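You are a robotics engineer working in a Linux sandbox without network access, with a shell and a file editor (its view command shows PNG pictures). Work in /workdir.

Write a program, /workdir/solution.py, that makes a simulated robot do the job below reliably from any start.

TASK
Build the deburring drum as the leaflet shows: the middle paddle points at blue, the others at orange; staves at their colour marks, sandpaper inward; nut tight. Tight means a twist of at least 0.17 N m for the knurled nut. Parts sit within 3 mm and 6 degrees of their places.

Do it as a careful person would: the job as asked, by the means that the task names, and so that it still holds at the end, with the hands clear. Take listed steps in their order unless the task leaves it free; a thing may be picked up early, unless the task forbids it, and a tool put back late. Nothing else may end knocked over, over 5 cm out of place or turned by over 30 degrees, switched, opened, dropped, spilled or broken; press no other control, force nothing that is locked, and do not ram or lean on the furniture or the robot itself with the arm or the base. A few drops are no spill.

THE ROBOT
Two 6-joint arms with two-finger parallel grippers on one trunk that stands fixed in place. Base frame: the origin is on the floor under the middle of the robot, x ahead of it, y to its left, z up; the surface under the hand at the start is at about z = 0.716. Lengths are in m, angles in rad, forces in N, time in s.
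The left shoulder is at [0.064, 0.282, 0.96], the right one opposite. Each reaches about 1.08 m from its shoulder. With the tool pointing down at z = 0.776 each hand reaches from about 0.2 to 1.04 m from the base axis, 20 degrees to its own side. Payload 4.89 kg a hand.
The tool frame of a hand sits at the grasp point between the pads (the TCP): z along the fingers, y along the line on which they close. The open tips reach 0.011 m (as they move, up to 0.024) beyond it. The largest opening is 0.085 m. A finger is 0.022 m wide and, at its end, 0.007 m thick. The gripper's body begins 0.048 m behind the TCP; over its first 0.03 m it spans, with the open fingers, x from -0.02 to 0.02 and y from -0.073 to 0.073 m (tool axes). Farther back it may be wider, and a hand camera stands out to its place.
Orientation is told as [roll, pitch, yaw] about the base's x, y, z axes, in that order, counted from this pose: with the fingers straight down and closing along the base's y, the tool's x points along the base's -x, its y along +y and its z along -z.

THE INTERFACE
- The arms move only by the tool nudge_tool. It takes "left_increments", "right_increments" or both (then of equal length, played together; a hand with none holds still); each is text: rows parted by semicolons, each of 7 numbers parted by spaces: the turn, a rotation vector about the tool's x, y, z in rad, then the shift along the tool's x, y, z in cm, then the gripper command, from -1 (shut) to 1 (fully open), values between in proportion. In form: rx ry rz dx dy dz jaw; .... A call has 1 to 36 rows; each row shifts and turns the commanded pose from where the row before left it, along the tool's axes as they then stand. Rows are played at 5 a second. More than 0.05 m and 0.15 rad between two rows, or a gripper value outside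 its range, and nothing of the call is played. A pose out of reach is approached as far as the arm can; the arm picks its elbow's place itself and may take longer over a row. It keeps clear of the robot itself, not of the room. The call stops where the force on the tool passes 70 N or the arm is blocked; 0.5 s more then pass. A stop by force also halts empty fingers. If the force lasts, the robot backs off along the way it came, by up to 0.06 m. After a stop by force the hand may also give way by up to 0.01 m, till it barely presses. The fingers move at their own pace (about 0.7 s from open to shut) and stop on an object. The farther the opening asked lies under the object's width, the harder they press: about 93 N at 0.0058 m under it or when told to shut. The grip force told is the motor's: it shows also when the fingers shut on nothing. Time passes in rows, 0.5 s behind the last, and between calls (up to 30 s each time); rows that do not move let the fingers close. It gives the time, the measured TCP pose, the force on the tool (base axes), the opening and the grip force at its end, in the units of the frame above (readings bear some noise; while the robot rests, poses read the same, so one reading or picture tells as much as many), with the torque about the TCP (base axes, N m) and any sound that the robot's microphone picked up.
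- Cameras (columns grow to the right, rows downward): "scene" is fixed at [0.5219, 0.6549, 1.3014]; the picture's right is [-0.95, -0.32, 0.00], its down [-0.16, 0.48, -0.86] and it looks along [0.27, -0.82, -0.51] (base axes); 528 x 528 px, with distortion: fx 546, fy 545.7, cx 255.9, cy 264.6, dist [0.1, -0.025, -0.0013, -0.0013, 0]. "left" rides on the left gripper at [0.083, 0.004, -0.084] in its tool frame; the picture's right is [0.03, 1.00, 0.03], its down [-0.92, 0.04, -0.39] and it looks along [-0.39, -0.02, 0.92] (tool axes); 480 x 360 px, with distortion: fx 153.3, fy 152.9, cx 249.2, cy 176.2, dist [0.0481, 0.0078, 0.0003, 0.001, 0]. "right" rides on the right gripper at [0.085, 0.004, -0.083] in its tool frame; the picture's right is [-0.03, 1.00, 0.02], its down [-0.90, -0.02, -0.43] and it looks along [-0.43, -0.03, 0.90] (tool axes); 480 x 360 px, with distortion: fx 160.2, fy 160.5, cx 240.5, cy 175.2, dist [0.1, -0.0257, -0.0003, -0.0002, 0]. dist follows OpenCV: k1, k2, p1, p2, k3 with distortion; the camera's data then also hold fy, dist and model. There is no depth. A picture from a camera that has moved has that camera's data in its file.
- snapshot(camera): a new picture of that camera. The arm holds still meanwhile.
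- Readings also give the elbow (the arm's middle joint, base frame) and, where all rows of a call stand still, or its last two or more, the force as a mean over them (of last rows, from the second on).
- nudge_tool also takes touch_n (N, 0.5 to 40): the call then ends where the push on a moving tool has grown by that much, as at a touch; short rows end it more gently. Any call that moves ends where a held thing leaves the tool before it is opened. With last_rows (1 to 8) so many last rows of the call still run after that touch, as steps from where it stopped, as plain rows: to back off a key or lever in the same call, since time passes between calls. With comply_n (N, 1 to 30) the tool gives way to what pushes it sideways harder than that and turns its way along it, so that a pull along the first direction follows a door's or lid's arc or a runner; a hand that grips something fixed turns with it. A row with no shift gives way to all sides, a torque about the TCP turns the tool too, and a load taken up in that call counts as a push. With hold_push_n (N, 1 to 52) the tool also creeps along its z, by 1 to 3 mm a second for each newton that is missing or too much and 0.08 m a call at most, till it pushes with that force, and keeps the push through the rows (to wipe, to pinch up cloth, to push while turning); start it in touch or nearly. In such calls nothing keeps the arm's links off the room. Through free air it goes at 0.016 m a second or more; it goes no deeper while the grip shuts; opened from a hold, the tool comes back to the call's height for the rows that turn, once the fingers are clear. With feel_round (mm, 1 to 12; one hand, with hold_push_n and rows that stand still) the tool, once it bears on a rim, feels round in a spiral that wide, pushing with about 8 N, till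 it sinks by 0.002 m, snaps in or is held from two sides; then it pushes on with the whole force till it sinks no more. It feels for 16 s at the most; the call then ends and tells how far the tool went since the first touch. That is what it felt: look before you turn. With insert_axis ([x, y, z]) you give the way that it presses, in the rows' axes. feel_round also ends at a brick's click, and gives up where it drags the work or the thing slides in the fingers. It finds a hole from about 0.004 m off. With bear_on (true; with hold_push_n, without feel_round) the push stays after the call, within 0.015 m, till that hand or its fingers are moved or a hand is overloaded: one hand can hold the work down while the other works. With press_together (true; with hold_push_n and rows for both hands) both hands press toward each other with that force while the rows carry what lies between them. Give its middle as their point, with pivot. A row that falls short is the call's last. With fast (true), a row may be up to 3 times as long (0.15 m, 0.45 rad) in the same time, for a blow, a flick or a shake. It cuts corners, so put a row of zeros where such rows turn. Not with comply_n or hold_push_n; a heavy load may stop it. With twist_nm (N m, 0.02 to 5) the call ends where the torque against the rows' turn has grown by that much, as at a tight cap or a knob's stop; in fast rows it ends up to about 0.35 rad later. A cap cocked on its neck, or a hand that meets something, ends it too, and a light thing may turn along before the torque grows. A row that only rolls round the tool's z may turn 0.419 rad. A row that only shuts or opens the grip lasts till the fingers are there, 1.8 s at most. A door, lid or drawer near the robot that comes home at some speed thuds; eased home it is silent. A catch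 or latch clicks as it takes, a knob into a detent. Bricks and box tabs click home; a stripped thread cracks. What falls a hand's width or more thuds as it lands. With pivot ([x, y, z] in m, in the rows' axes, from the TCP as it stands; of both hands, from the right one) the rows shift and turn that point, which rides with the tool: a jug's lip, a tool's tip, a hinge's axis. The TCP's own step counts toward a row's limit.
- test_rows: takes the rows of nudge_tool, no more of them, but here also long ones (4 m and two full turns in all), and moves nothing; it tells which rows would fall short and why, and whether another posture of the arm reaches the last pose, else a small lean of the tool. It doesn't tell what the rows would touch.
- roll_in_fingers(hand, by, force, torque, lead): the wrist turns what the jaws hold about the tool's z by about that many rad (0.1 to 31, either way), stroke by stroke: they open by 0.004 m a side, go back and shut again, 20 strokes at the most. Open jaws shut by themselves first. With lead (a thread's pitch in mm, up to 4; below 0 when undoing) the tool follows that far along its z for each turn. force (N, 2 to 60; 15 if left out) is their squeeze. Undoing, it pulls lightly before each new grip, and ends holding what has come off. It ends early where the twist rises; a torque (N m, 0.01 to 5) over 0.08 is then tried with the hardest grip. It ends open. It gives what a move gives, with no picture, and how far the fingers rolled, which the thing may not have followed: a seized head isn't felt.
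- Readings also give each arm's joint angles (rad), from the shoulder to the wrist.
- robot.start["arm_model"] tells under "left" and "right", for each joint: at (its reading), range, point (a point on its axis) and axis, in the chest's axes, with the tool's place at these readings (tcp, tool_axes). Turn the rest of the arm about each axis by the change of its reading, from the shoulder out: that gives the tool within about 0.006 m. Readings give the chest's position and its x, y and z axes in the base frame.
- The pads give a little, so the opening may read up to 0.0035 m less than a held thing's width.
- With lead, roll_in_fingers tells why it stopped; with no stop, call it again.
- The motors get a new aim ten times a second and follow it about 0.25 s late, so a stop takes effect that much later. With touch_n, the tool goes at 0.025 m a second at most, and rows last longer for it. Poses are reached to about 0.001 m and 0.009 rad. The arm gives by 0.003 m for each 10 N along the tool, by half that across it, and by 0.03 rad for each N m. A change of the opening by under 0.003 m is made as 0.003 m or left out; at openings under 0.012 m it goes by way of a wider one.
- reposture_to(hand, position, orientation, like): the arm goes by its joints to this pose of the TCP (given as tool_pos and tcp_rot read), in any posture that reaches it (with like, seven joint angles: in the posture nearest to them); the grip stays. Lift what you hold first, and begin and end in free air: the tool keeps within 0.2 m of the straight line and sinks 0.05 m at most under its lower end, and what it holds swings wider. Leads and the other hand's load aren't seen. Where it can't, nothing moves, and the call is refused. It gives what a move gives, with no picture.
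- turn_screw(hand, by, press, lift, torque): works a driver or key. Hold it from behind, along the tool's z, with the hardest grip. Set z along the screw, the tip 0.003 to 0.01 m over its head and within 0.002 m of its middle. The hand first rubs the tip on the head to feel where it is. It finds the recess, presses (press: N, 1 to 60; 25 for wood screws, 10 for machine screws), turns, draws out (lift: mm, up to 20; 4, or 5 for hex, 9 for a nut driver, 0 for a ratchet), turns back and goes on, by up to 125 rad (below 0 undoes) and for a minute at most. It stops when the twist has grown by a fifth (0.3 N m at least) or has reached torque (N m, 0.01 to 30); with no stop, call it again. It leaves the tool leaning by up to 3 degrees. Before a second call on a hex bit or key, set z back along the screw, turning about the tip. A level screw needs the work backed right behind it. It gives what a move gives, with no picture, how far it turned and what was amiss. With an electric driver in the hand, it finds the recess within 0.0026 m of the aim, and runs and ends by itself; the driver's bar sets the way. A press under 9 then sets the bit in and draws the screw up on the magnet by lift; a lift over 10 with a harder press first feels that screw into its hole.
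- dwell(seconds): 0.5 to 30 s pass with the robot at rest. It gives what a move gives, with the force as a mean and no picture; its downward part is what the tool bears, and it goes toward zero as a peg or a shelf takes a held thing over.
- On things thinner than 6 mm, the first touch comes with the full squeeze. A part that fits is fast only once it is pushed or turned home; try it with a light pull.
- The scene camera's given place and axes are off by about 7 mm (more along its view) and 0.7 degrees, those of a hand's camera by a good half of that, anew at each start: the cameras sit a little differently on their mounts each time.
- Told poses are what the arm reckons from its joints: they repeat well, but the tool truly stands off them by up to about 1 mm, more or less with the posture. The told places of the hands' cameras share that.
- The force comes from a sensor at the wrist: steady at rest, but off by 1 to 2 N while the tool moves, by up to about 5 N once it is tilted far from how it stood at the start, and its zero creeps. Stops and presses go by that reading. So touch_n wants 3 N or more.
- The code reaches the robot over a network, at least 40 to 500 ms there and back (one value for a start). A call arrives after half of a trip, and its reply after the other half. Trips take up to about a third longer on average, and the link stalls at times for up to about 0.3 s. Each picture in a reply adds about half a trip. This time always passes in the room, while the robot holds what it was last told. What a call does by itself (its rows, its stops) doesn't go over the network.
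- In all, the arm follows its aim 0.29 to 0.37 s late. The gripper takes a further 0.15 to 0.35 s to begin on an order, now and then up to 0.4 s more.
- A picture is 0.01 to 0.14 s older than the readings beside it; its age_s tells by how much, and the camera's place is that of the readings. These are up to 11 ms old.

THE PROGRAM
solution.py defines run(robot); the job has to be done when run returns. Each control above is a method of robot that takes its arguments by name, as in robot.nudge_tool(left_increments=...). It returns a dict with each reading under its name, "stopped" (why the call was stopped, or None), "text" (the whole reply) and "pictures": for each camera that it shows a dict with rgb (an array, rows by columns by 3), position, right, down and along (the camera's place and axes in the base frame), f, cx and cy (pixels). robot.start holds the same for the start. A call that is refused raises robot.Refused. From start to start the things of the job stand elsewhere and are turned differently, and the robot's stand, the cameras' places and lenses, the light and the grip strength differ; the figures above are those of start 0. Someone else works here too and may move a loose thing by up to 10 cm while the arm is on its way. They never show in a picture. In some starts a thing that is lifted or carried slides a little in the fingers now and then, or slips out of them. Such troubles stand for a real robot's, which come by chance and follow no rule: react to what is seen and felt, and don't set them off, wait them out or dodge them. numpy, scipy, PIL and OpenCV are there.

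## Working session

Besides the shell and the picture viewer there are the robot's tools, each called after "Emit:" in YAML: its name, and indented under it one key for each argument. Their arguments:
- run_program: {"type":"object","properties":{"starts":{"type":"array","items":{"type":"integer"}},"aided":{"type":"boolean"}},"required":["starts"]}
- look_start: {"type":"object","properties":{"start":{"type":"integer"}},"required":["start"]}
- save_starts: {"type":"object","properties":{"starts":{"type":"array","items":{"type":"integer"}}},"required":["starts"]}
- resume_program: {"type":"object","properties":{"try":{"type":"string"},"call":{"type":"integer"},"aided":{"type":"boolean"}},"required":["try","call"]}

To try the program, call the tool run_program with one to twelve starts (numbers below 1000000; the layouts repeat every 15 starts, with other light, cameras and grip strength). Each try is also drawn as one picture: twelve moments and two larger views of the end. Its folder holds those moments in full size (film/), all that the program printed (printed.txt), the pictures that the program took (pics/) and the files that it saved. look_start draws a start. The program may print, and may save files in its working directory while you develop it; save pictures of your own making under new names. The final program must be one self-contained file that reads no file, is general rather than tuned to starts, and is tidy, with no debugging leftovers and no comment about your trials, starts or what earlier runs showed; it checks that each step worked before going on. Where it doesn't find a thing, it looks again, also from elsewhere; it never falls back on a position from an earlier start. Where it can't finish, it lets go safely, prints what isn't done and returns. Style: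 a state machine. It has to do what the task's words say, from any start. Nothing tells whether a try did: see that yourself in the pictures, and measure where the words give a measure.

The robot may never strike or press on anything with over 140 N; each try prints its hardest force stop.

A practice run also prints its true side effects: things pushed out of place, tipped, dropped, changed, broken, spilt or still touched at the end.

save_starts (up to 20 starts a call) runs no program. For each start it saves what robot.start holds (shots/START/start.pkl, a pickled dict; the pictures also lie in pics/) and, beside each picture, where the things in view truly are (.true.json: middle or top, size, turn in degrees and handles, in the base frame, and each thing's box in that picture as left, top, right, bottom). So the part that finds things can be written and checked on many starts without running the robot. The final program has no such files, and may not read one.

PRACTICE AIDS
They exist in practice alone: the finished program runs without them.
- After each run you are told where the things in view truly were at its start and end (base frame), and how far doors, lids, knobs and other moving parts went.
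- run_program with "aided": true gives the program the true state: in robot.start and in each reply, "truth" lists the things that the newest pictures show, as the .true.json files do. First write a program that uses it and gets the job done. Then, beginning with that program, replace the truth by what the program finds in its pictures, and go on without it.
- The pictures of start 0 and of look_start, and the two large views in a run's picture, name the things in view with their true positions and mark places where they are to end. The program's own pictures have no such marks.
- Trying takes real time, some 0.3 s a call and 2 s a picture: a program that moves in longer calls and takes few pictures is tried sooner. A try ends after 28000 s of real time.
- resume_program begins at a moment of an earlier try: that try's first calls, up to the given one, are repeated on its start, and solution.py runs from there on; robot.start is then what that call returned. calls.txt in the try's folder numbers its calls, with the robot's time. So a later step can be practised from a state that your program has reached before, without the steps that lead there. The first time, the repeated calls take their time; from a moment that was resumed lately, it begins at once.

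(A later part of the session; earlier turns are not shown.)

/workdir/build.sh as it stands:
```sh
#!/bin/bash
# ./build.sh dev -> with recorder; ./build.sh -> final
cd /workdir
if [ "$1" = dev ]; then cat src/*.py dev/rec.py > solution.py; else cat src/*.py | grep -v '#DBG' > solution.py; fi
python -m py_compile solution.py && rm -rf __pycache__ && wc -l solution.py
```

```bash
cd /workdir && cat dev/rec.py dev/ed.py dev/base.py dev/sumrun.py dev/fits.py; ls runs | tail -5
```

```text
# ---- development wrapper
import pickle as _pickle, time as _time, zlib as _zlib
np.set_printoptions(precision=3, suppress=True, linewidth=200)
class Recorder:
    def __init__(self, robot):
        self._r = robot; self.start = robot.start; self.Refused = robot.Refused; self.n = 0; self.last = robot.start; self.truth = robot.start.get('truth')
        self._f = open('log.pkl', 'wb'); self._dump('start', {}, robot.start)
    def _dump(self, name, kw, o):
        o = {k: v for k, v in o.items() if k != 'text' and (k != 'truth' or name in ('start', 'snapshot'))}
        _pickle.dump((name, kw, o), self._f); self._f.flush()
    def __getattr__(self, name):
        def call(**kw):
            o = getattr(self._r, name)(**kw); self.n += 1; self._dump(name, kw, o)
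            if name == 'snapshot': self.truth = o.get('truth')
            else: self.last = o
            odd = {k: v for k, v in o.items() if k == 'heard' or 'first touch' in k or 'out of reach' in k or (k == 'stopped' and v and 'asked' not in v)}
            if odd: dbg('ODD', odd)
            return o
        return call
REC = None
def dbg(*a):
    with open('dbg.txt', 'a') as f: print('[%d %.0f]' % (REC.n, REC.last.get('time', 0)), *a, file=f)
def record(robot):
    global REC
    REC = Recorder(robot); return REC
_NAMES = {'drum base': BASE, 'drum paddle': PADDLE, 'drum end disc': DISC, 'ball bearing': BEARING, 'drive pulley': PULLEY, 'knurled nut': NUT, 'sanding stave': STAVE, 'stave rack': RACK}
def _fmt(a): return '[' + ' '.join('%.1f' % x for x in a) + ']'
def _vs_truth(t):
    c = t.points(np.array([[.008 * (t.kind is PADDLE), 0, t.kind.corners[:, 2].max() / 2]]))[0]
    T = [x for x in REC.truth or [] if _NAMES.get(x['name']) is t.kind]
    if not T: return ''
    x = min(T, key=lambda x: length(x['centre'] - c)); yaw = (x['yaw'] + (180 if t.kind in (STAVE, RACK) else 90)) * DEG
    dy = wrap(yaw_of(t.pose) - yaw, 2 * np.pi / t.kind.folds)
    if t.kind is PADDLE: c = t.points(np.array([[0, 0, .0105]]))[0] + .008 * t.size * vector(np.cos(yaw), np.sin(yaw))
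    return 'ERR ' + _fmt([*((c - x['centre']) / MM), dy / DEG * (t.kind.folds < 9)]) + (' tilt %s' % x['tilt'] if x['tilt'] else '')
_fits = None
def dbg_fit(job, tag, view, group, share, before):
    global _fits
    t = group[0]; d = inverse(before) @ t.pose
    dbg(' ', tag, t, '%.2f' % share, _fmt([*((t.position - before[:3, 3]) / MM), *(rotvec(d) / DEG)]), _vs_truth(t))
    _fits = _fits or open('fits.pkl', 'wb')
    pack = lambda L: [(x.kind.name, x.pose, x.size) for x in L]
    _pickle.dump(dict(n=REC.n, tag=tag, share=share, before=before, group=pack(group), scene=pack([x for x in getattr(job, "bench", job).things if x not in group and length(x.position - t.position) > .004]), cam=(view.camera.error, view.camera.bloom)), _fits); _fits.flush()
def dbg_look(job, arm):
    if REC.truth is not None:
        arm.look(); dbg('   ', [(x['name'][-4:], x['yaw'], x['foot_top_z'][0]) for x in REC.truth if x['name'] in ('drum base', 'knurled nut', 'drive pulley')])
def dbg_state(job, state):
    if state.name == 'APPROACH':
        m = job.move; z = m.grasp.tool[:3, 2]
        dbg('MOVE', m.thing, '->', m.seat.name, m.arm.side, 'lean', round(np.sign(m.grasp.tool[2, 0]) * np.arccos(np.clip(-z[2], -1, 1)) / DEG), 'cost %.1f' % m.cost, 'cpu %.0f' % _time.process_time())
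    elif state.name not in ('GRASP', 'CARRY', 'INSERT', 'CHECK', 'CHOOSE'): dbg(state.name)
def sub(p,*pairs):
    p='/workdir/src/'+p+'.py';s=open(p).read()
    for a,b in zip(pairs[::2],pairs[1::2]):
        if isinstance(a,tuple):
            i=s.index(a[0]);j=s.index(a[1],i) if a[1] else len(s);s=s[:i]+b+s[j:]
        else:
            assert a in s,(p,a); s=s.replace(a,b)
    open(p,'w').write(s)
import glob,pickle,json,sys,time,os
for f in sorted(glob.glob('/workdir/src/*.py')): exec(compile(open(f).read(),f,'exec'))
np.set_printoptions(precision=3,suppress=True,linewidth=170)
def TT(r,side): return pose(Rotation.from_euler('xyz',r[side+'_tcp_rot']).as_matrix(),r[side+'_tool_pos'])@FINGERS_DOWN
def start_truth(s):
    T={}
    for f in glob.glob(f'/workdir/shots/{s}/pics/*.true.json'):
        for x in json.load(open(f))['things']: T[(x['name'],tuple(x['centre']))]=x
    return list(T.values())
def start_views(s):
    st=pickle.load(open(f'/workdir/shots/{s}/start.pkl','rb'))
    return [View(st['pictures'][d],Camera(st['pictures'][d],TT(st,d)),.085) for d in SIDES]
def montage(ims,cols,f='/workdir/v/a.png',sc=1):
    ims=[np.clip(i if i.ndim==3 else np.dstack([i]*3),0,255).astype(np.uint8) for i in ims]
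    h=max(i.shape[0] for i in ims);w=max(i.shape[1] for i in ims);W=np.zeros((h*((len(ims)+cols-1)//cols),w*cols,3),np.uint8)
    for k,i in enumerate(ims): W[k//cols*h:k//cols*h+i.shape[0],k%cols*w:k%cols*w+i.shape[1]]=i
    cv2.imwrite(f,cv2.resize(W,None,fx=sc,fy=sc,interpolation=cv2.INTER_AREA)[...,::-1])
def classpic(v):
    C={'bench':(0,110,0),'cream':(255,255,200),'dark':(90,90,90),'red':(255,0,0),'orange':(255,150,0),'blue':(0,0,255)}
    return sum(v.colours[k][...,None]*np.array(c) for k,c in C.items())*v.free[...,None]
def rundir(n): return sorted(glob.glob('/workdir/runs/%03d_*'%n))[0] if isinstance(n,int) else n
def readlog(n):
    f=open(rundir(n)+'/log.pkl','rb');L=[]
    while True:
        try:L.append(pickle.load(f))
        except Exception:return L
def logviews(n):
    L=readlog(n);st=last=L[0][2];cams={d:Camera(st['pictures'][d],TT(st,d)) for d in SIDES};V=[]
    for k,(name,kw,o) in enumerate(L):
        if 'left_tool_pos' in o:last=o
        for d in SIDES:
            if d in (o.get('pictures') or {}):
                v=View(o['pictures'][d],cams[d],last[d+'_grip_width']);v.truth=o.get('truth');v.side=d;v.gap=last[d+'_grip_width'];v.n=k;v.raw=o['pictures'][d]['rgb'];V.append(v)
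    return V
def label(im,t):
    im=np.ascontiguousarray(np.clip(im,0,255).astype(np.uint8));cv2.putText(im,str(t),(3,14),0,.5,(255,0,255),1,cv2.LINE_AA);return im
SURVEYS=sorted(glob.glob('/workdir/runs/01[56]_*'))
NAMES={'drum base':BASE,'drum paddle':PADDLE,'drum end disc':DISC,'ball bearing':BEARING,'drive pulley':PULLEY,'knurled nut':NUT,'sanding stave':STAVE,'stave rack':RACK}
def true_things(T,s=None):
    out=[]
    if s is None:
        b=[t for t in T if t['name']=='drum base'][0];s=(b['size'][0]/.122+b['size'][2]/.1543)/2
    for t in T:
        k=NAMES.get(t['name'])
        if k:
            yaw=(t['yaw']+(180 if k in(STAVE,RACK) else 90))*DEG
            p=shift(*t['centre'][:2],t['foot_top_z'][0])@turn(z=yaw)@shift(x=-.008*s*(k is PADDLE))
            out.append(Thing(k,p,s));out[-1].tilt=t['tilt']
    return out
def all_truth(V): return list({(t['name'],tuple(np.round(t['centre'],2))):t for v in V for t in v.truth}.values())
def overlay(v,groups,scene=(),half=60,px=480,centre=None,reach=1.5,pix=None):
    c=v.project(centre if centre is not None else np.vstack(groups[0][0].bodies()[:1]).mean(0));k=px/2/half;c=c if pix is None else pix
    M=np.array([[k,0,px/2-k*c[0]],[0,k,px/2-k*c[1]]]);im=cv2.warpAffine(np.asarray(getattr(v,'raw',v.rgb)).astype(np.uint8),M,(px,px),flags=cv2.INTER_CUBIC)
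    for g in groups:
        o=Outline(v,g,list(scene)).match(reach)
        for p,m,cl in zip(o.pixels,o.miss,o.clarity):
            q=M@np.r_[p,1];cv2.circle(im,(int(q[0]*16),int(q[1]*16)),20,(0,255,0) if cl>.25 and abs(m)<1 else (255,0,255),-1,cv2.LINE_AA,4)
    return im
def err(t,TR):
    u=min([x for x in TR if x.kind is t.kind],key=lambda x:length(x.position-t.position))
    return np.r_[(t.position-u.position)*1e3,wrap(yaw_of(t.pose)-yaw_of(u.pose),2*np.pi/t.kind.folds)/DEG].round(1)
def calibrated(d):
    V=logviews(d);TR=true_things(all_truth(V));b=[t for t in TR if t.kind is BASE][0];f=d+'/cal.pkl'
    if not os.path.exists(f):
        base=Thing(BASE,b.pose,b.size);O=[outline_of_base(v,base) for v in V[2:]];O=[o for s,o in O if s>.55]
        for o in O:o.lead=base
        c=Calibration([o.view for o in O],[base])
        for sp in (20,5,2,1,1):c.improve(O,sp)
        for r in (1.5,1,1):c.improve([Outline(o.view,[base],[]).match(r) for o in O],.7*r)
        pickle.dump((base.pose,base.size,[(v.camera.error,v.camera.bloom,v.sag) for v in V]),open(f,'wb'))
    p,s,E=pickle.load(open(f,'rb'))
    for v,e in zip(V,E):v.camera.error,v.camera.bloom,v.sag=e
    return V,TR,Thing(BASE,p,s)
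def full(d):
    V=logviews(d);T,s,E=pickle.load(open(d+'/full.pkl','rb'));B=Bench();K={k.name:k for k in NAMES.values()}
    for v,e in zip(V,E):v.camera.error,v.camera.bloom,v.sag=e
    for n,p,h in T:B.stock.append(Thing(K[n],p,s,holder=B.all(RACK)[0] if h else None))
    B.size,B.height=s,B.things[0].position[2];return V,B
def relief_pic(T):
    r=T.relief[150:560,230:730][::-1,::-1];return cv2.applyColorMap(np.uint8(np.sqrt(np.clip(r/.25,0,1))*255),cv2.COLORMAP_TURBO)[...,::-1]
def dbg(*a):pass
dbg_fit=dbg
import sys,glob,re
for d in sorted(sum([glob.glob('/workdir/runs/%03d_*'%int(a)) for a in sys.argv[1:]],[])):
    L=open(d+'/dbg.txt').read().split('\n');line=d.split('/')[-1].replace('start','')+':';odd=[];n=0
    for l in L+['[0 0] MOVE x -> x x lean 0 cost']:
        if 'MOVE' in l:
            m=re.search(r'MOVE (.*) -> (.*) (\w+) lean (\S+)',l);k=m[1].split()[-1][:2];line+=('x%d'%n if n!=1 and line[-1]!=':' else '')+(' %s%s%s'%(k if m[2] else k.upper(),m[3][0].upper(),m[4]) if k!='x' else '');n=0
        n+=' try ' in l
        if 'TROUBLE' in l or 'heard' in l or 'missing' in l or 'NOTE' in l: odd.append(l.replace('; the commanded pose is now the measured one','').replace('arm did not get there: stopped in ','')[:170])
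        m=re.search(r'  (?:held|seated) .*ERR \[(.*)\]( tilt (\d+))?',l)
        if m and (max(abs(float(x)) for x in m[1].split())>2.6 or int(m[3] or 0)>2): odd.append(l[:120])
        m=re.search(r'  held .*? \[(.*?)\]',l)
        if m and max(abs(float(x)) for x in m[1].split())>2.6 and l[:120] not in odd: odd.append(l[:120])
    print(line,'|',open(d+'/printed.txt').read().strip().split('\n')[-1][:40]);[print('     ',o) for o in odd[:9]]
exec(open('/workdir/dev/base.py').read())
KINDS={k.name:k for k in list(globals().values()) if isinstance(k,Kind)}
def readfits(d):
    f=open(d+'/fits.pkl','rb');F=[];V={v.n:v for v in logviews(d)}
    while True:
        try:x=pickle.load(f)
        except Exception:break
        x['view']=v=V[max(n for n in V if n<=x['n'])];v.camera.error,v.camera.bloom=x['cam']
        for k in('group','scene'):x[k]=[Thing(KINDS[n],p,s) for n,p,s in x[k]]
        F.append(x)
    return F
def fitpic(x,px=320):
    v=x['view'];P=v.project(np.vstack([b for t in x['group'] for b in t.bodies()]));P=np.clip(P,0,[480,360]);half=max(np.ptp(P,axis=0).max()*.6,25)
    c=(P.min(0)+P.max(0))/2;return label(overlay(v,[x['group']],x['scene'],half,px,pix=c),'%d %s %s %.2f'%(x['n'],x['tag'],x['group'][0],x['share']))
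def R(a): return sorted(glob.glob('/workdir/runs/*_start%s/dbg.txt'%a if '_' not in a else '/workdir/runs/*%s/dbg.txt'%a.replace('_','_start')))[-1][:-8]
if __name__=='__main__' and sys.argv[0].endswith('fits.py'):
    ims=[]
    for a in sys.argv[1].split(','):
        ims+=[fitpic(x) for x in readfits(R(a)) if eval(sys.argv[2],dict(x,kind=x['group'][0].kind.name))]
    montage(ims[:24],6)
022_start42
022_start43
022_start44
022_start45
022_start46
```

```bash
cd /workdir && ./build.sh dev && grep -h -B3 -A1 "left the tool" runs/0{19,20,21,22}*/dbg.txt | grep -v "^--" | cut -c1-160 | head -60
```

```text
1943 solution.py
[51 133] MOVE paddle -> middle paddle left lean 35 cost 0.4 cpu 13
[54 138]   locate paddle 0.73 [0.3 -0.2 0.0 -0.0 0.0 0.6] ERR [0.6 -0.3 -0.8 -0.1]
[57 144]   gripped paddle 0.72 [-0.4 0.1 0.0 -0.0 0.0 -0.0] ERR [0.2 -0.2 -0.8 -0.2]
[59 152] ODD {'stopped': 'stopped in row 22 (left hand): the held thing left the tool; the commanded pose is now the measured one', 'heard': 'thud'}
[59 152] TROUBLE stopped in row 22 (left hand): the held thing left the tool; the commanded pose is now the measured one
[59 152] RECOVER
[123 349] MOVE orange stave -> orange stave right lean 38 cost 0.6 cpu 22
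[127 363]   locate rack 0.83 [0.2 0.3 0.0 -0.0 -0.0 -0.0] ERR [0.2 0.6 0.2 0.4]
[130 370]   held orange stave 0.64 [-0.0 0.0 0.0 0.0 -0.0 0.0] ERR [-0.3 0.4 0.3 0.4]
[131 372] ODD {'stopped': 'stopped in row 8 (right hand): the held thing left the tool; the commanded pose is now the measured one'}
[131 372] TROUBLE stopped in row 8 (right hand): the held thing left the tool
[131 372] RECOVER
[90 257] MOVE base ->  right lean 15 cost 9.7 cpu 21
[95 277]   locate base 0.92 [0.0 -0.1 0.0 -0.0 -0.0 -0.1] ERR [0.4 -0.6 -0.4 -0.2]
[98 283]   held base 0.94 [-0.8 -0.2 0.5 -0.0 -0.0 0.0] ERR [-0.8 -0.5 -0.2 -0.2]
[100 287] ODD {'stopped': 'stopped in row 9 (right hand): the held thing left the tool; the commanded pose is now the measured one'}
[100 287] TROUBLE stopped in row 9 (right hand): the held thing left the tool
[100 287] RECOVER
[241 621] MOVE end disc -> end disc right lean 15 cost 0.1 cpu 28
[244 628]   locate end disc 0.96 [0.1 -0.1 0.0 -0.0 0.0 -1.0] ERR [-0.0 -0.5 -0.7 -0.5]
[247 634]   held end disc 0.93 [-0.0 -0.2 0.9 -0.0 0.0 -0.0] ERR [0.3 0.0 0.1 -0.5]
[250 644] ODD {'stopped': 'stopped in row 5 (right hand): the held thing left the tool; the commanded pose is now the measured one', 'heard': 'thud'}
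[250 644] TROUBLE stopped in row 5 (right hand): the held thing left the tool
[250 644] RECOVERgrep: runs/019*/dbg.txt: No such file or directory
grep: runs/020*/dbg.txt: No such file or directory
```

Emit:
run_program:
  starts: [35,39,40,47,48,49,50,51,52,53,54,55]
  aided: true

```text
start 35: the program crashed; ended at 304 s after 118 calls; force stops 0; side effects: none; picture: runs/023_start35/film.png
truly, at the start (base frame, m): drum base middle [0.932, 0.105, 0.788], turned 81.0 degrees; sanding stave middle [0.914, 0.273, 0.76], turned 113.0 degrees; sanding stave middle [0.867, 0.253, 0.76], turned 113.0 degrees; sanding stave middle [0.933, 0.363, 0.76], turned -67.0 degrees; sanding stave middle [0.885, 0.342, 0.76], turned -67.0 degrees; sanding stave middle [0.962, 0.293, 0.76], turned -67.0 degrees; sanding stave middle [0.837, 0.322, 0.76], turned -67.0 degrees; drum paddle middle [0.785, 0.149, 0.722], turned 41.0 degrees; drum paddle middle [0.735, 0.068, 0.722], turned -123.0 degrees; drum paddle middle [0.745, -0.024, 0.722], turned -167.0 degrees; drum end disc middle [0.951, -0.089, 0.725], turned -170.0 degrees; ball bearing middle [0.808, -0.169, 0.716], turned 161.0 degrees; drive pulley middle [0.76, -0.209, 0.719], turned -168.0 degrees; knurled nut middle [0.917, -0.261, 0.719], turned -179.0 degrees; thumb nut middle [0.721, 0.375, 0.719], turned -125.0 degrees; red plug middle [0.777, -0.333, 0.716], turned -22.0 degrees
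truly, at the end (base frame, m): drum base middle [0.847, 0.097, 0.788], turned 81.0 degrees; sanding stave middle [0.914, 0.273, 0.76], turned 113.0 degrees; sanding stave middle [0.867, 0.253, 0.76], turned 113.0 degrees; sanding stave middle [0.933, 0.363, 0.76], turned -67.0 degrees; sanding stave middle [0.885, 0.342, 0.76], turned -67.0 degrees; sanding stave middle [0.962, 0.293, 0.76], turned -67.0 degrees; sanding stave middle [0.838, 0.322, 0.76], turned -67.0 degrees; drum paddle middle [0.839, 0.099, 0.741], turned 81.0 degrees; drum paddle middle [0.842, 0.091, 0.762], turned 141.0 degrees; drum paddle middle [0.85, 0.09, 0.783], turned -159.0 degrees; drum end disc middle [0.951, -0.089, 0.725], turned -170.0 degrees; ball bearing middle [0.808, -0.169, 0.716], turned 161.0 degrees; drive pulley middle [0.76, -0.209, 0.719], turned -168.0 degrees; knurled nut middle [0.917, -0.261, 0.719], turned -179.0 degrees; stave rack middle [0.9, 0.308, 0.721], turned -67.0 degrees; thumb nut middle [0.849, 0.426, 0.719], turned -57.0 degrees
GRASP: stopped in row 8 (left hand): the held thing left the tool
Traceback (most recent call last):
  File "solution.py", line 1889, in run
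    Job(robot).run()
    ~~~~~~~~~~~~~~^^
  File "solution.py", line 1520, in run
    state = getattr(self, state.name.lower())()
  File "solution.py", line 1694, in find
    if all([bench.search(thing, top_view) for thing in list(bench.missing)]):
            ~~~~~~~~~~~~^^^^^^^^^^^^^^^^^
  File "solution.py", line 1162, in search
    for score, where in top_view.sightings(kind.zones, self.size, yaws, 14):
                        ~~~~~~~~~~~~~~~~~~^^^^^^^^^^^^^^^^^^^^^^^^^^^^^^^^^
  File "solution.py", line 717, in sightings
    best[length(self.ground - self.ground[cell]) < length(zones[0][1][:, :2]).max() + 0.012] = 0
                                                          ~~~~~^^^
IndexError: list index out of range

start 39: the program ran to its end; ended at 899 s after 323 calls; force stops 0; side effects: none; picture: runs/023_start39/film.png
truly, at the start (base frame, m): drum base middle [0.816, -0.273, 0.788], turned -33.0 degrees; sanding stave middle [0.882, 0.015, 0.762], turned 64.0 degrees; sanding stave middle [0.838, 0.036, 0.762], turned 64.0 degrees; sanding stave middle [0.806, -0.028, 0.762], turned 64.0 degrees; sanding stave middle [0.85, -0.05, 0.762], turned 64.0 degrees; sanding stave middle [0.926, -0.007, 0.762], turned 64.0 degrees; sanding stave middle [0.894, -0.071, 0.762], turned 64.0 degrees; drum paddle middle [0.766, 0.067, 0.726], turned 51.0 degrees; drum paddle middle [0.681, -0.155, 0.726], turned -31.0 degrees; drum paddle middle [0.678, -0.343, 0.726], turned -139.0 degrees; drum end disc middle [0.727, -0.478, 0.729], turned -94.0 degrees; ball bearing middle [0.571, -0.407, 0.72], turned -6.0 degrees; drive pulley middle [0.601, -0.236, 0.723], turned -37.0 degrees; knurled nut middle [0.594, -0.364, 0.723], turned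 -126.0 degrees; press punch middle [0.774, 0.166, 0.744], turned -68.0 degrees; thumb nut middle [0.664, 0.184, 0.723], turned -156.0 degrees
truly, at the end (base frame, m): drum base middle [0.79, -0.293, 0.788], turned -33.0 degrees; sanding stave middle [0.81, -0.332, 0.762], turned -153.0 degrees; sanding stave middle [0.747, -0.291, 0.762], turned 87.0 degrees; sanding stave middle [0.771, -0.254, 0.762], turned 27.0 degrees; sanding stave middle [0.814, -0.257, 0.762], turned -33.0 degrees; sanding stave middle [0.767, -0.329, 0.762], turned 147.0 degrees; drum paddle middle [0.795, -0.286, 0.784], turned -33.0 degrees; drum paddle middle [0.794, -0.3, 0.745], turned -153.0 degrees; drum paddle middle [0.787, -0.299, 0.764], turned 147.0 degrees; drum end disc middle [0.79, -0.293, 0.809], turned -153.0 degrees; ball bearing middle [0.79, -0.293, 0.827], turned 156.0 degrees; drive pulley middle [0.79, -0.293, 0.838], turned 27.0 degrees; knurled nut middle [0.79, -0.293, 0.853], turned 46.0 degrees; blue plug middle [0.487, -0.591, 0.72], turned -8.0 degrees; yellow plug middle [0.553, -0.608, 0.72], turned 23.0 degrees; red plug middle [0.512, -0.521, 0.72], turned -59.0 degrees

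start 40: the program ran to its end; ended at 966 s after 343 calls; force stops 0; side effects: none; picture: runs/023_start40/film.png
truly, at the start (base frame, m): drum base middle [0.905, 0.038, 0.8], turned -89.0 degrees; sanding stave middle [0.743, 0.331, 0.773], turned 87.0 degrees; sanding stave middle [0.74, 0.26, 0.773], turned 87.0 degrees; sanding stave middle [0.792, 0.329, 0.773], turned 87.0 degrees; sanding stave middle [0.838, 0.256, 0.773], turned -93.0 degrees; sanding stave middle [0.789, 0.258, 0.773], turned 89.0 degrees; sanding stave middle [0.841, 0.327, 0.773], turned 87.0 degrees; drum paddle middle [0.705, 0.013, 0.737], turned -76.0 degrees; drum paddle middle [0.812, 0.067, 0.737], turned -77.0 degrees; drum paddle middle [0.822, -0.097, 0.737], turned 135.0 degrees; drum end disc middle [0.95, -0.111, 0.74], turned -77.0 degrees; ball bearing middle [0.735, -0.122, 0.731], turned 76.0 degrees; drive pulley middle [0.802, 0.144, 0.735], turned -79.0 degrees; knurled nut middle [0.776, -0.147, 0.734], turned 130.0 degrees; thumb nut middle [0.654, 0.438, 0.734], turned -124.0 degrees; stave rack middle [0.79, 0.293, 0.737], turned -93.0 degrees
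truly, at the end (base frame, m): drum base middle [0.895, 0.127, 0.8], turned -101.0 degrees; sanding stave middle [0.867, 0.094, 0.773], turned 139.0 degrees; sanding stave middle [0.853, 0.135, 0.773], turned 79.0 degrees; sanding stave middle [0.909, 0.086, 0.773], turned -161.0 degrees; drum end disc middle [0.895, 0.127, 0.82], turned -101.0 degrees; drive pulley middle [0.895, 0.127, 0.849], turned -160.0 degrees; knurled nut middle [0.895, 0.127, 0.865], turned 18.0 degrees; press punch middle [0.628, 0.53, 0.754], turned -79.0 degrees; press punch middle [0.665, 0.537, 0.754], turned -79.0 degrees; press punch middle [0.702, 0.544, 0.754], turned -79.0 degrees; punch rack middle [0.684, 0.541, 0.74], turned -79.0 degrees; punch holder middle [0.658, 0.692, 0.734], turned -73.0 degrees; thumb nut middle [0.654, 0.438, 0.734], turned -124.0 degrees; press punch middle [0.739, 0.552, 0.754], turned -79.0 degrees; press bed middle [0.748, 0.759, 0.784], turned -70.0 degrees; thumb nut middle [0.758, 0.455, 0.734], turned -93.0 degrees

start 47: the program ran to its end; ended at 825 s after 304 calls; force stops 0; side effects: none; picture: runs/023_start47/film.png
truly, at the start (base frame, m): drum base middle [0.781, -0.075, 0.802], turned -97.0 degrees; sanding stave middle [0.783, 0.155, 0.772], turned 106.0 degrees; sanding stave middle [0.888, 0.184, 0.772], turned 106.0 degrees; sanding stave middle [0.857, 0.093, 0.772], turned -74.0 degrees; sanding stave middle [0.836, 0.17, 0.772], turned -74.0 degrees; sanding stave middle [0.805, 0.078, 0.772], turned -76.0 degrees; sanding stave middle [0.91, 0.108, 0.772], turned 106.0 degrees; drum paddle middle [0.677, 0.123, 0.732], turned -100.0 degrees; drum paddle middle [0.636, -0.006, 0.732], turned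 -143.0 degrees; drum paddle middle [0.677, -0.214, 0.732], turned -18.0 degrees; drum end disc middle [0.692, -0.344, 0.736], turned -80.0 degrees; ball bearing middle [0.629, -0.098, 0.726], turned -114.0 degrees; drive pulley middle [0.552, -0.29, 0.729], turned -62.0 degrees; knurled nut middle [0.783, -0.221, 0.729], turned -113.0 degrees; red plug middle [0.564, -0.376, 0.725], turned -39.0 degrees; black plug middle [0.589, -0.478, 0.726], turned 7.0 degrees
truly, at the end (base frame, m): drum base middle [0.788, -0.071, 0.802], turned -103.0 degrees; sanding stave middle [0.774, -0.025, 0.772], turned 17.0 degrees; sanding stave middle [0.741, -0.06, 0.772], turned 77.0 degrees; sanding stave middle [0.835, -0.082, 0.772], turned -103.0 degrees; sanding stave middle [0.821, -0.036, 0.772], turned -43.0 degrees; sanding stave middle [0.755, -0.106, 0.772], turned 137.0 degrees; sanding stave middle [0.802, -0.117, 0.772], turned -163.0 degrees; drum paddle middle [0.785, -0.063, 0.797], turned 17.0 degrees; drum paddle middle [0.782, -0.077, 0.753], turned 137.0 degrees; drum paddle middle [0.79, -0.079, 0.775], turned -163.0 degrees; drum end disc middle [0.788, -0.071, 0.825], turned 137.0 degrees; ball bearing middle [0.788, -0.071, 0.844], turned -127.0 degrees; drive pulley middle [0.788, -0.071, 0.858], turned 77.0 degrees; knurled nut middle [0.788, -0.071, 0.874], turned 11.0 degrees; blue plug middle [0.518, -0.475, 0.725], turned -39.0 degrees; black plug middle [0.589, -0.478, 0.726], turned 7.0 degrees

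start 48: the program ran to its end; ended at 801 s after 312 calls; force stops 0; side effects: none; picture: runs/023_start48/film.png
truly, at the start (base frame, m): drum base middle [0.729, -0.215, 0.798], turned -49.0 degrees; sanding stave middle [0.753, -0.035, 0.77], turned 90.0 degrees; sanding stave middle [0.754, 0.042, 0.77], turned -90.0 degrees; sanding stave middle [0.807, 0.042, 0.77], turned -89.0 degrees; sanding stave middle [0.806, -0.036, 0.77], turned -90.0 degrees; sanding stave middle [0.7, -0.035, 0.77], turned -90.0 degrees; sanding stave middle [0.7, 0.043, 0.77], turned -90.0 degrees; drum paddle middle [0.561, -0.498, 0.73], turned 30.0 degrees; drum paddle middle [0.541, -0.098, 0.73], turned 161.0 degrees; drum paddle middle [0.537, -0.236, 0.73], turned -16.0 degrees; drum end disc middle [0.726, -0.424, 0.734], turned -109.0 degrees; ball bearing middle [0.481, -0.367, 0.724], turned 145.0 degrees; drive pulley middle [0.592, 0.057, 0.728], turned -101.0 degrees; knurled nut middle [0.518, -0.297, 0.727], turned -52.0 degrees; press punch middle [0.677, 0.252, 0.746], turned -106.0 degrees; press punch middle [0.643, 0.262, 0.746], turned -106.0 degrees
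truly, at the end (base frame, m): drum base middle [0.736, -0.219, 0.798], turned -63.0 degrees; sanding stave middle [0.697, -0.194, 0.77], turned 57.0 degrees; sanding stave middle [0.694, -0.241, 0.77], turned 117.0 degrees; sanding stave middle [0.778, -0.198, 0.77], turned -63.0 degrees; sanding stave middle [0.738, -0.173, 0.77], turned -3.0 degrees; sanding stave middle [0.734, -0.266, 0.77], turned 177.0 degrees; sanding stave middle [0.776, -0.245, 0.77], turned -122.0 degrees; drum paddle middle [0.736, -0.228, 0.794], turned 177.0 degrees; drum paddle middle [0.729, -0.215, 0.751], turned 57.0 degrees; drum paddle middle [0.729, -0.223, 0.772], turned 117.0 degrees; drum end disc middle [0.736, -0.22, 0.821], turned 177.0 degrees; drive pulley middle [0.736, -0.22, 0.852], turned -63.0 degrees; knurled nut middle [0.736, -0.219, 0.869], turned -7.0 degrees; black plug middle [0.499, -0.61, 0.725], turned -48.0 degrees; red plug middle [0.474, -0.564, 0.724], turned -14.0 degrees; yellow plug middle [0.541, -0.644, 0.724], turned 13.0 degrees

start 49: the program ran to its end; ended at 844 s after 343 calls; force stops 0; side effects: none; picture: runs/023_start49/film.png
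truly, at the start (base frame, m): drum base middle [0.892, 0.243, 0.793], turned 120.0 degrees; sanding stave middle [0.698, 0.498, 0.765], turned 81.0 degrees; sanding stave middle [0.75, 0.489, 0.765], turned 81.0 degrees; sanding stave middle [0.789, 0.405, 0.765], turned -99.0 degrees; sanding stave middle [0.738, 0.414, 0.765], turned 82.0 degrees; sanding stave middle [0.686, 0.422, 0.765], turned -99.0 degrees; sanding stave middle [0.802, 0.481, 0.765], turned 81.0 degrees; drum paddle middle [0.761, 0.285, 0.726], turned -174.0 degrees; drum paddle middle [0.71, 0.14, 0.726], turned -138.0 degrees; drum paddle middle [0.704, 0.049, 0.726], turned 144.0 degrees; drum end disc middle [0.902, 0.051, 0.73], turned -103.0 degrees; ball bearing middle [0.79, 0.172, 0.72], turned -99.0 degrees; drive pulley middle [0.88, -0.07, 0.724], turned 41.0 degrees; knurled nut middle [0.755, -0.109, 0.723], turned -87.0 degrees; thumb nut middle [0.62, 0.521, 0.723], turned -135.0 degrees; red plug middle [0.796, -0.197, 0.72], turned 12.0 degrees
truly, at the end (base frame, m): drum base middle [0.895, 0.243, 0.793], turned 123.0 degrees; sanding stave middle [0.937, 0.223, 0.765], turned -117.0 degrees; sanding stave middle [0.898, 0.197, 0.765], turned -176.0 degrees; sanding stave middle [0.857, 0.218, 0.765], turned 123.0 degrees; sanding stave middle [0.854, 0.264, 0.765], turned 63.0 degrees; drum end disc middle [0.896, 0.243, 0.816], turned -117.0 degrees; drive pulley middle [0.896, 0.243, 0.847], turned 63.0 degrees; knurled nut middle [0.895, 0.243, 0.863], turned 27.0 degrees; press punch middle [0.622, 0.627, 0.74], turned -77.0 degrees; press punch middle [0.655, 0.635, 0.74], turned -77.0 degrees; thumb nut middle [0.62, 0.521, 0.723], turned -135.0 degrees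; press punch middle [0.689, 0.643, 0.74], turned -77.0 degrees; punch rack middle [0.672, 0.639, 0.727], turned -77.0 degrees; press punch middle [0.722, 0.651, 0.74], turned -77.0 degrees; punch holder middle [0.587, 0.84, 0.722], turned -53.0 degrees; thumb nut middle [0.754, 0.583, 0.723], turned -74.0 degrees

start 50: the program ran to its end; ended at 898 s after 357 calls; force stops 0; side effects: none; picture: runs/023_start50/film.png
truly, at the start (base frame, m): drum base middle [0.932, 0.105, 0.788], turned 81.0 degrees; sanding stave middle [0.914, 0.273, 0.76], turned 113.0 degrees; sanding stave middle [0.867, 0.253, 0.76], turned 113.0 degrees; sanding stave middle [0.933, 0.363, 0.76], turned -67.0 degrees; sanding stave middle [0.885, 0.342, 0.76], turned -67.0 degrees; sanding stave middle [0.962, 0.293, 0.76], turned -67.0 degrees; sanding stave middle [0.837, 0.322, 0.76], turned -67.0 degrees; drum paddle middle [0.785, 0.149, 0.722], turned 41.0 degrees; drum paddle middle [0.735, 0.068, 0.722], turned -123.0 degrees; drum paddle middle [0.745, -0.024, 0.722], turned -167.0 degrees; drum end disc middle [0.951, -0.089, 0.725], turned -170.0 degrees; ball bearing middle [0.808, -0.169, 0.716], turned 161.0 degrees; drive pulley middle [0.76, -0.209, 0.719], turned -168.0 degrees; knurled nut middle [0.917, -0.261, 0.719], turned -179.0 degrees; thumb nut middle [0.721, 0.375, 0.719], turned -125.0 degrees; press punch middle [0.722, 0.543, 0.738], turned -112.0 degrees
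truly, at the end (base frame, m): drum base middle [0.837, 0.129, 0.788], turned 61.0 degrees; sanding stave middle [0.838, 0.084, 0.76], turned -179.0 degrees; sanding stave middle [0.798, 0.106, 0.76], turned 121.0 degrees; sanding stave middle [0.877, 0.108, 0.76], turned -119.0 degrees; sanding stave middle [0.796, 0.151, 0.76], turned 61.0 degrees; drum end disc middle [0.836, 0.129, 0.809], turned -179.0 degrees; drive pulley middle [0.837, 0.129, 0.84], turned 179.0 degrees; knurled nut middle [0.837, 0.129, 0.856], turned 168.0 degrees; press punch middle [0.722, 0.543, 0.738], turned -112.0 degrees; press punch middle [0.756, 0.528, 0.738], turned -112.0 degrees; punch holder middle [0.735, 0.69, 0.717], turned -72.0 degrees; press punch middle [0.79, 0.514, 0.738], turned -112.0 degrees; punch rack middle [0.773, 0.521, 0.724], turned -112.0 degrees

start 51: the program ran to its end; ended at 807 s after 309 calls; force stops 0; side effects: none; picture: runs/023_start51/film.png
truly, at the start (base frame, m): drum base middle [0.744, -0.11, 0.801], turned 22.0 degrees; sanding stave middle [0.764, 0.09, 0.771], turned -80.0 degrees; sanding stave middle [0.71, 0.08, 0.771], turned 99.0 degrees; sanding stave middle [0.819, 0.1, 0.771], turned -80.0 degrees; sanding stave middle [0.695, 0.159, 0.771], turned -80.0 degrees; sanding stave middle [0.804, 0.179, 0.771], turned -81.0 degrees; sanding stave middle [0.75, 0.169, 0.771], turned -80.0 degrees; drum paddle middle [0.599, 0.132, 0.73], turned 98.0 degrees; drum paddle middle [0.596, -0.25, 0.73], turned -88.0 degrees; drum paddle middle [0.586, -0.134, 0.73], turned -56.0 degrees; drum end disc middle [0.767, -0.306, 0.733], turned -157.0 degrees; ball bearing middle [0.569, -0.352, 0.723],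 turned 76.0 degrees; drive pulley middle [0.597, -0.033, 0.727], turned 119.0 degrees; knurled nut middle [0.625, -0.299, 0.726], turned -63.0 degrees; press punch middle [0.575, 0.355, 0.745], turned -82.0 degrees; press punch middle [0.612, 0.36, 0.745], turned -82.0 degrees
truly, at the end (base frame, m): drum base middle [0.747, -0.109, 0.801], turned 12.0 degrees; sanding stave middle [0.71, -0.142, 0.771], turned 132.0 degrees; sanding stave middle [0.783, -0.076, 0.771], turned -48.0 degrees; sanding stave middle [0.793, -0.124, 0.771], turned -108.0 degrees; sanding stave middle [0.757, -0.157, 0.771], turned -168.0 degrees; sanding stave middle [0.736, -0.061, 0.771], turned 12.0 degrees; sanding stave middle [0.7, -0.094, 0.771], turned 72.0 degrees; drum paddle middle [0.745, -0.101, 0.796], turned 12.0 degrees; drum paddle middle [0.739, -0.106, 0.773], turned 72.0 degrees; drum paddle middle [0.74, -0.115, 0.751], turned 132.0 degrees; drum end disc middle [0.747, -0.109, 0.824], turned -168.0 degrees; drive pulley middle [0.747, -0.109, 0.857], turned 132.0 degrees; blue plug middle [0.569, -0.499, 0.723], turned -11.0 degrees; red plug middle [0.609, -0.459, 0.723], turned 1.0 degrees; yellow plug middle [0.69, -0.483, 0.723], turned 1.0 degrees; black plug middle [0.661, -0.408, 0.724], turned -35.0 degrees

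start 52: the program ran to its end; ended at 905 s after 346 calls; force stops 0; side effects: none; picture: runs/023_start52/film.png
truly, at the start (base frame, m): drum base middle [0.788, -0.113, 0.794], turned 113.0 degrees; sanding stave middle [0.749, 0.127, 0.765], turned -105.0 degrees; sanding stave middle [0.768, 0.205, 0.765], turned -104.0 degrees; sanding stave middle [0.695, 0.14, 0.765], turned -104.0 degrees; sanding stave middle [0.715, 0.218, 0.765], turned 76.0 degrees; sanding stave middle [0.822, 0.191, 0.765], turned 76.0 degrees; sanding stave middle [0.802, 0.113, 0.765], turned 76.0 degrees; drum paddle middle [0.59, -0.315, 0.724], turned 113.0 degrees; drum paddle middle [0.641, -0.031, 0.724], turned -49.0 degrees; drum paddle middle [0.608, -0.194, 0.724], turned 54.0 degrees; drum end disc middle [0.788, -0.296, 0.727], turned -7.0 degrees; ball bearing middle [0.595, -0.135, 0.717], turned 106.0 degrees; drive pulley middle [0.619, 0.152, 0.721], turned -90.0 degrees; knurled nut middle [0.673, -0.15, 0.721], turned -12.0 degrees; red plug middle [0.584, -0.398, 0.717], turned -10.0 degrees; press punch middle [0.708, 0.381, 0.739], turned -103.0 degrees
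truly, at the end (base frame, m): drum base middle [0.861, -0.06, 0.794], turned 115.0 degrees; sanding stave middle [0.816, -0.08, 0.765], turned 115.0 degrees; sanding stave middle [0.905, -0.039, 0.765], turned -65.0 degrees; sanding stave middle [0.901, -0.088, 0.765], turned -125.0 degrees; sanding stave middle [0.821, -0.032, 0.765], turned 55.0 degrees; sanding stave middle [0.865, -0.011, 0.765], turned -5.0 degrees; sanding stave middle [0.856, -0.108, 0.765], turned 175.0 degrees; drum paddle middle [0.867, -0.064, 0.745], turned -125.0 degrees; drum paddle middle [0.853, -0.064, 0.789], turned 117.0 degrees; drum paddle middle [0.86, -0.068, 0.767], turned 175.0 degrees; drum end disc middle [0.861, -0.059, 0.818], turned 175.0 degrees; ball bearing middle [0.861, -0.059, 0.837], turned -49.0 degrees; drive pulley middle [0.861, -0.06, 0.85], turned -129.0 degrees; knurled nut middle [0.861, -0.06, 0.872], turned 59.0 degrees; blue plug middle [0.536, -0.47, 0.717], turned -9.0 degrees; punch holder middle [0.678, 0.531, 0.718], turned -108.0 degrees

start 53: the program crashed; ended at 441 s after 165 calls; force stops 0; side effects: none; picture: runs/023_start53/film.png
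truly, at the start (base frame, m): drum base middle [0.873, 0.065, 0.806], turned -47.0 degrees; sanding stave middle [0.914, 0.323, 0.778], turned -77.0 degrees; sanding stave middle [0.863, 0.311, 0.778], turned -77.0 degrees; sanding stave middle [0.83, 0.226, 0.778], turned -77.0 degrees; sanding stave middle [0.88, 0.237, 0.778], turned 103.0 degrees; sanding stave middle [0.931, 0.249, 0.778], turned -77.0 degrees; sanding stave middle [0.812, 0.3, 0.778], turned -77.0 degrees; drum paddle middle [0.718, 0.162, 0.74], turned -10.0 degrees; drum paddle middle [0.793, -0.087, 0.74], turned 37.0 degrees; drum paddle middle [0.761, -0.003, 0.74], turned 166.0 degrees; drum end disc middle [0.975, -0.121, 0.743], turned 177.0 degrees; ball bearing middle [1.012, 0.022, 0.734], turned 125.0 degrees; drive pulley middle [0.719, 0.07, 0.737], turned 61.0 degrees; knurled nut middle [0.792, -0.194, 0.737], turned 103.0 degrees; press punch middle [0.73, 0.509, 0.756], turned -100.0 degrees; thumb nut middle [0.725, 0.416, 0.737], turned -103.0 degrees
truly, at the end (base frame, m): drum base middle [0.817, 0.007, 0.806], turned -47.0 degrees; sanding stave middle [0.914, 0.323, 0.778], turned -77.0 degrees; sanding stave middle [0.863, 0.311, 0.778], turned -77.0 degrees; sanding stave middle [0.829, 0.226, 0.778], turned -77.0 degrees; sanding stave middle [0.88, 0.237, 0.778], turned 103.0 degrees; sanding stave middle [0.851, 0.038, 0.778], turned -47.0 degrees; sanding stave middle [0.812, 0.3, 0.778], turned -77.0 degrees; drum paddle middle [0.823, 0.012, 0.76], turned -46.0 degrees; drum paddle middle [0.816, 0.015, 0.78], turned 13.0 degrees; drum paddle middle [0.81, 0.009, 0.801], turned 73.0 degrees; drum end disc middle [0.975, -0.121, 0.743], turned 177.0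 degrees; ball bearing middle [1.012, 0.022, 0.734], turned 125.0 degrees; drive pulley middle [0.719, 0.07, 0.737], turned 61.0 degrees; knurled nut middle [0.792, -0.194, 0.737], turned 103.0 degrees; stave rack middle [0.872, 0.274, 0.739], turned -77.0 degrees; thumb nut middle [0.809, 0.428, 0.737], turned -61.0 degrees
CALIBRATE: too few pictures show the base where it was
GRASP: stopped in row 8 (left hand): the held thing left the tool
Traceback (most recent call last):
  File "solution.py", line 1889, in run
    Job(robot).run()
    ~~~~~~~~~~~~~~^^
  File "solution.py", line 1520, in run
    state = getattr(self, state.name.lower())()
  File "solution.py", line 1694, in find
    if all([bench.search(thing, top_view) for thing in list(bench.missing)]):
            ~~~~~~~~~~~~^^^^^^^^^^^^^^^^^
  File "solution.py", line 1162, in search
    for score, where in top_view.sightings(kind.zones, self.size, yaws, 14):
                        ~~~~~~~~~~~~~~~~~~^^^^^^^^^^^^^^^^^^^^^^^^^^^^^^^^^
  File "solution.py", line 717, in sightings
    best[length(self.ground - self.ground[cell]) < length(zones[0][1][:, :2]).max() + 0.012] = 0
                                                          ~~~~~^^^
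IndexError: list index out of range

start 54: the program ran to its end; ended at 795 s after 311 calls; force stops 0; side effects: none; picture: runs/023_start54/film.png
truly, at the start (base frame, m): drum base middle [0.816, -0.273, 0.788], turned -33.0 degrees; sanding stave middle [0.882, 0.015, 0.762], turned 64.0 degrees; sanding stave middle [0.838, 0.036, 0.762], turned 64.0 degrees; sanding stave middle [0.806, -0.028, 0.762], turned 64.0 degrees; sanding stave middle [0.85, -0.05, 0.762], turned 64.0 degrees; sanding stave middle [0.926, -0.007, 0.762], turned 64.0 degrees; sanding stave middle [0.894, -0.071, 0.762], turned 64.0 degrees; drum paddle middle [0.766, 0.067, 0.726], turned 51.0 degrees; drum paddle middle [0.681, -0.155, 0.726], turned -31.0 degrees; drum paddle middle [0.678, -0.343, 0.726], turned -139.0 degrees; drum end disc middle [0.727, -0.478, 0.729], turned -94.0 degrees; ball bearing middle [0.571, -0.407, 0.72], turned -6.0 degrees; drive pulley middle [0.601, -0.236, 0.723], turned -37.0 degrees; knurled nut middle [0.594, -0.364, 0.723], turned -126.0 degrees; thumb nut middle [0.664, 0.184, 0.723], turned -156.0 degrees; press punch middle [0.774, 0.166, 0.744], turned -68.0 degrees
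truly, at the end (base frame, m): drum base middle [0.788, -0.261, 0.788], turned -36.0 degrees; sanding stave middle [0.806, -0.301, 0.762], turned -156.0 degrees; sanding stave middle [0.77, -0.222, 0.762], turned 24.0 degrees; sanding stave middle [0.745, -0.257, 0.762], turned 84.0 degrees; sanding stave middle [0.813, -0.226, 0.762], turned -36.0 degrees; sanding stave middle [0.763, -0.296, 0.762], turned 145.0 degrees; drum paddle middle [0.792, -0.255, 0.784], turned -36.0 degrees; drum paddle middle [0.791, -0.268, 0.745], turned -156.0 degrees; drum paddle middle [0.784, -0.267, 0.764], turned 144.0 degrees; drum end disc middle [0.788, -0.261, 0.809], turned -36.0 degrees; ball bearing middle [0.788, -0.261, 0.827], turned -27.0 degrees; drive pulley middle [0.788, -0.261, 0.838], turned -102.0 degrees; knurled nut middle [0.788, -0.261, 0.853], turned -107.0 degrees; blue plug middle [0.487, -0.591, 0.72], turned -8.0 degrees; yellow plug middle [0.553, -0.608, 0.72], turned 23.0 degrees; red plug middle [0.512, -0.521, 0.72], turned -59.0 degrees

start 55: the program ran to its end; ended at 927 s after 341 calls; force stops 0; side effects: none; picture: runs/023_start55/film.png
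truly, at the start (base frame, m): drum base middle [0.905, 0.038, 0.8], turned -89.0 degrees; sanding stave middle [0.743, 0.331, 0.773], turned 87.0 degrees; sanding stave middle [0.74, 0.26, 0.773], turned 87.0 degrees; sanding stave middle [0.792, 0.329, 0.773], turned 87.0 degrees; sanding stave middle [0.838, 0.256, 0.773], turned -93.0 degrees; sanding stave middle [0.789, 0.258, 0.773], turned 89.0 degrees; sanding stave middle [0.841, 0.327, 0.773], turned 87.0 degrees; drum paddle middle [0.705, 0.013, 0.737], turned -76.0 degrees; drum paddle middle [0.812, 0.067, 0.737], turned -77.0 degrees; drum paddle middle [0.822, -0.097, 0.737], turned 135.0 degrees; drum end disc middle [0.95, -0.111, 0.74], turned -77.0 degrees; ball bearing middle [0.735, -0.122, 0.731], turned 76.0 degrees; drive pulley middle [0.802, 0.144, 0.735], turned -79.0 degrees; knurled nut middle [0.776, -0.147, 0.734], turned 130.0 degrees; press punch middle [0.628, 0.53, 0.754], turned -79.0 degrees; press punch middle [0.665, 0.537, 0.754], turned -79.0 degrees
truly, at the end (base frame, m): drum base middle [0.848, 0.021, 0.8], turned -102.0 degrees; sanding stave middle [0.862, -0.02, 0.773], turned -162.0 degrees; sanding stave middle [0.891, 0.012, 0.773], turned -102.0 degrees; sanding stave middle [0.806, 0.03, 0.773], turned 78.0 degrees; sanding stave middle [0.819, -0.011, 0.773], turned 138.0 degrees; drum end disc middle [0.848, 0.022, 0.82], turned -162.0 degrees; drive pulley middle [0.848, 0.021, 0.849], turned -107.0 degrees; knurled nut middle [0.848, 0.021, 0.865], turned 15.0 degrees; press punch middle [0.628, 0.53, 0.754], turned -79.0 degrees; press punch middle [0.665, 0.537, 0.754], turned -79.0 degrees; press punch middle [0.702, 0.544, 0.754], turned -79.0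 degrees; punch rack middle [0.684, 0.541, 0.74], turned -79.0 degrees; punch holder middle [0.658, 0.692, 0.734], turned -73.0 degrees; thumb nut middle [0.654, 0.438, 0.734], turned -124.0 degrees; press punch middle [0.739, 0.552, 0.754], turned -79.0 degrees; thumb nut middle [0.758, 0.455, 0.734], turned -93.0 degrees
```

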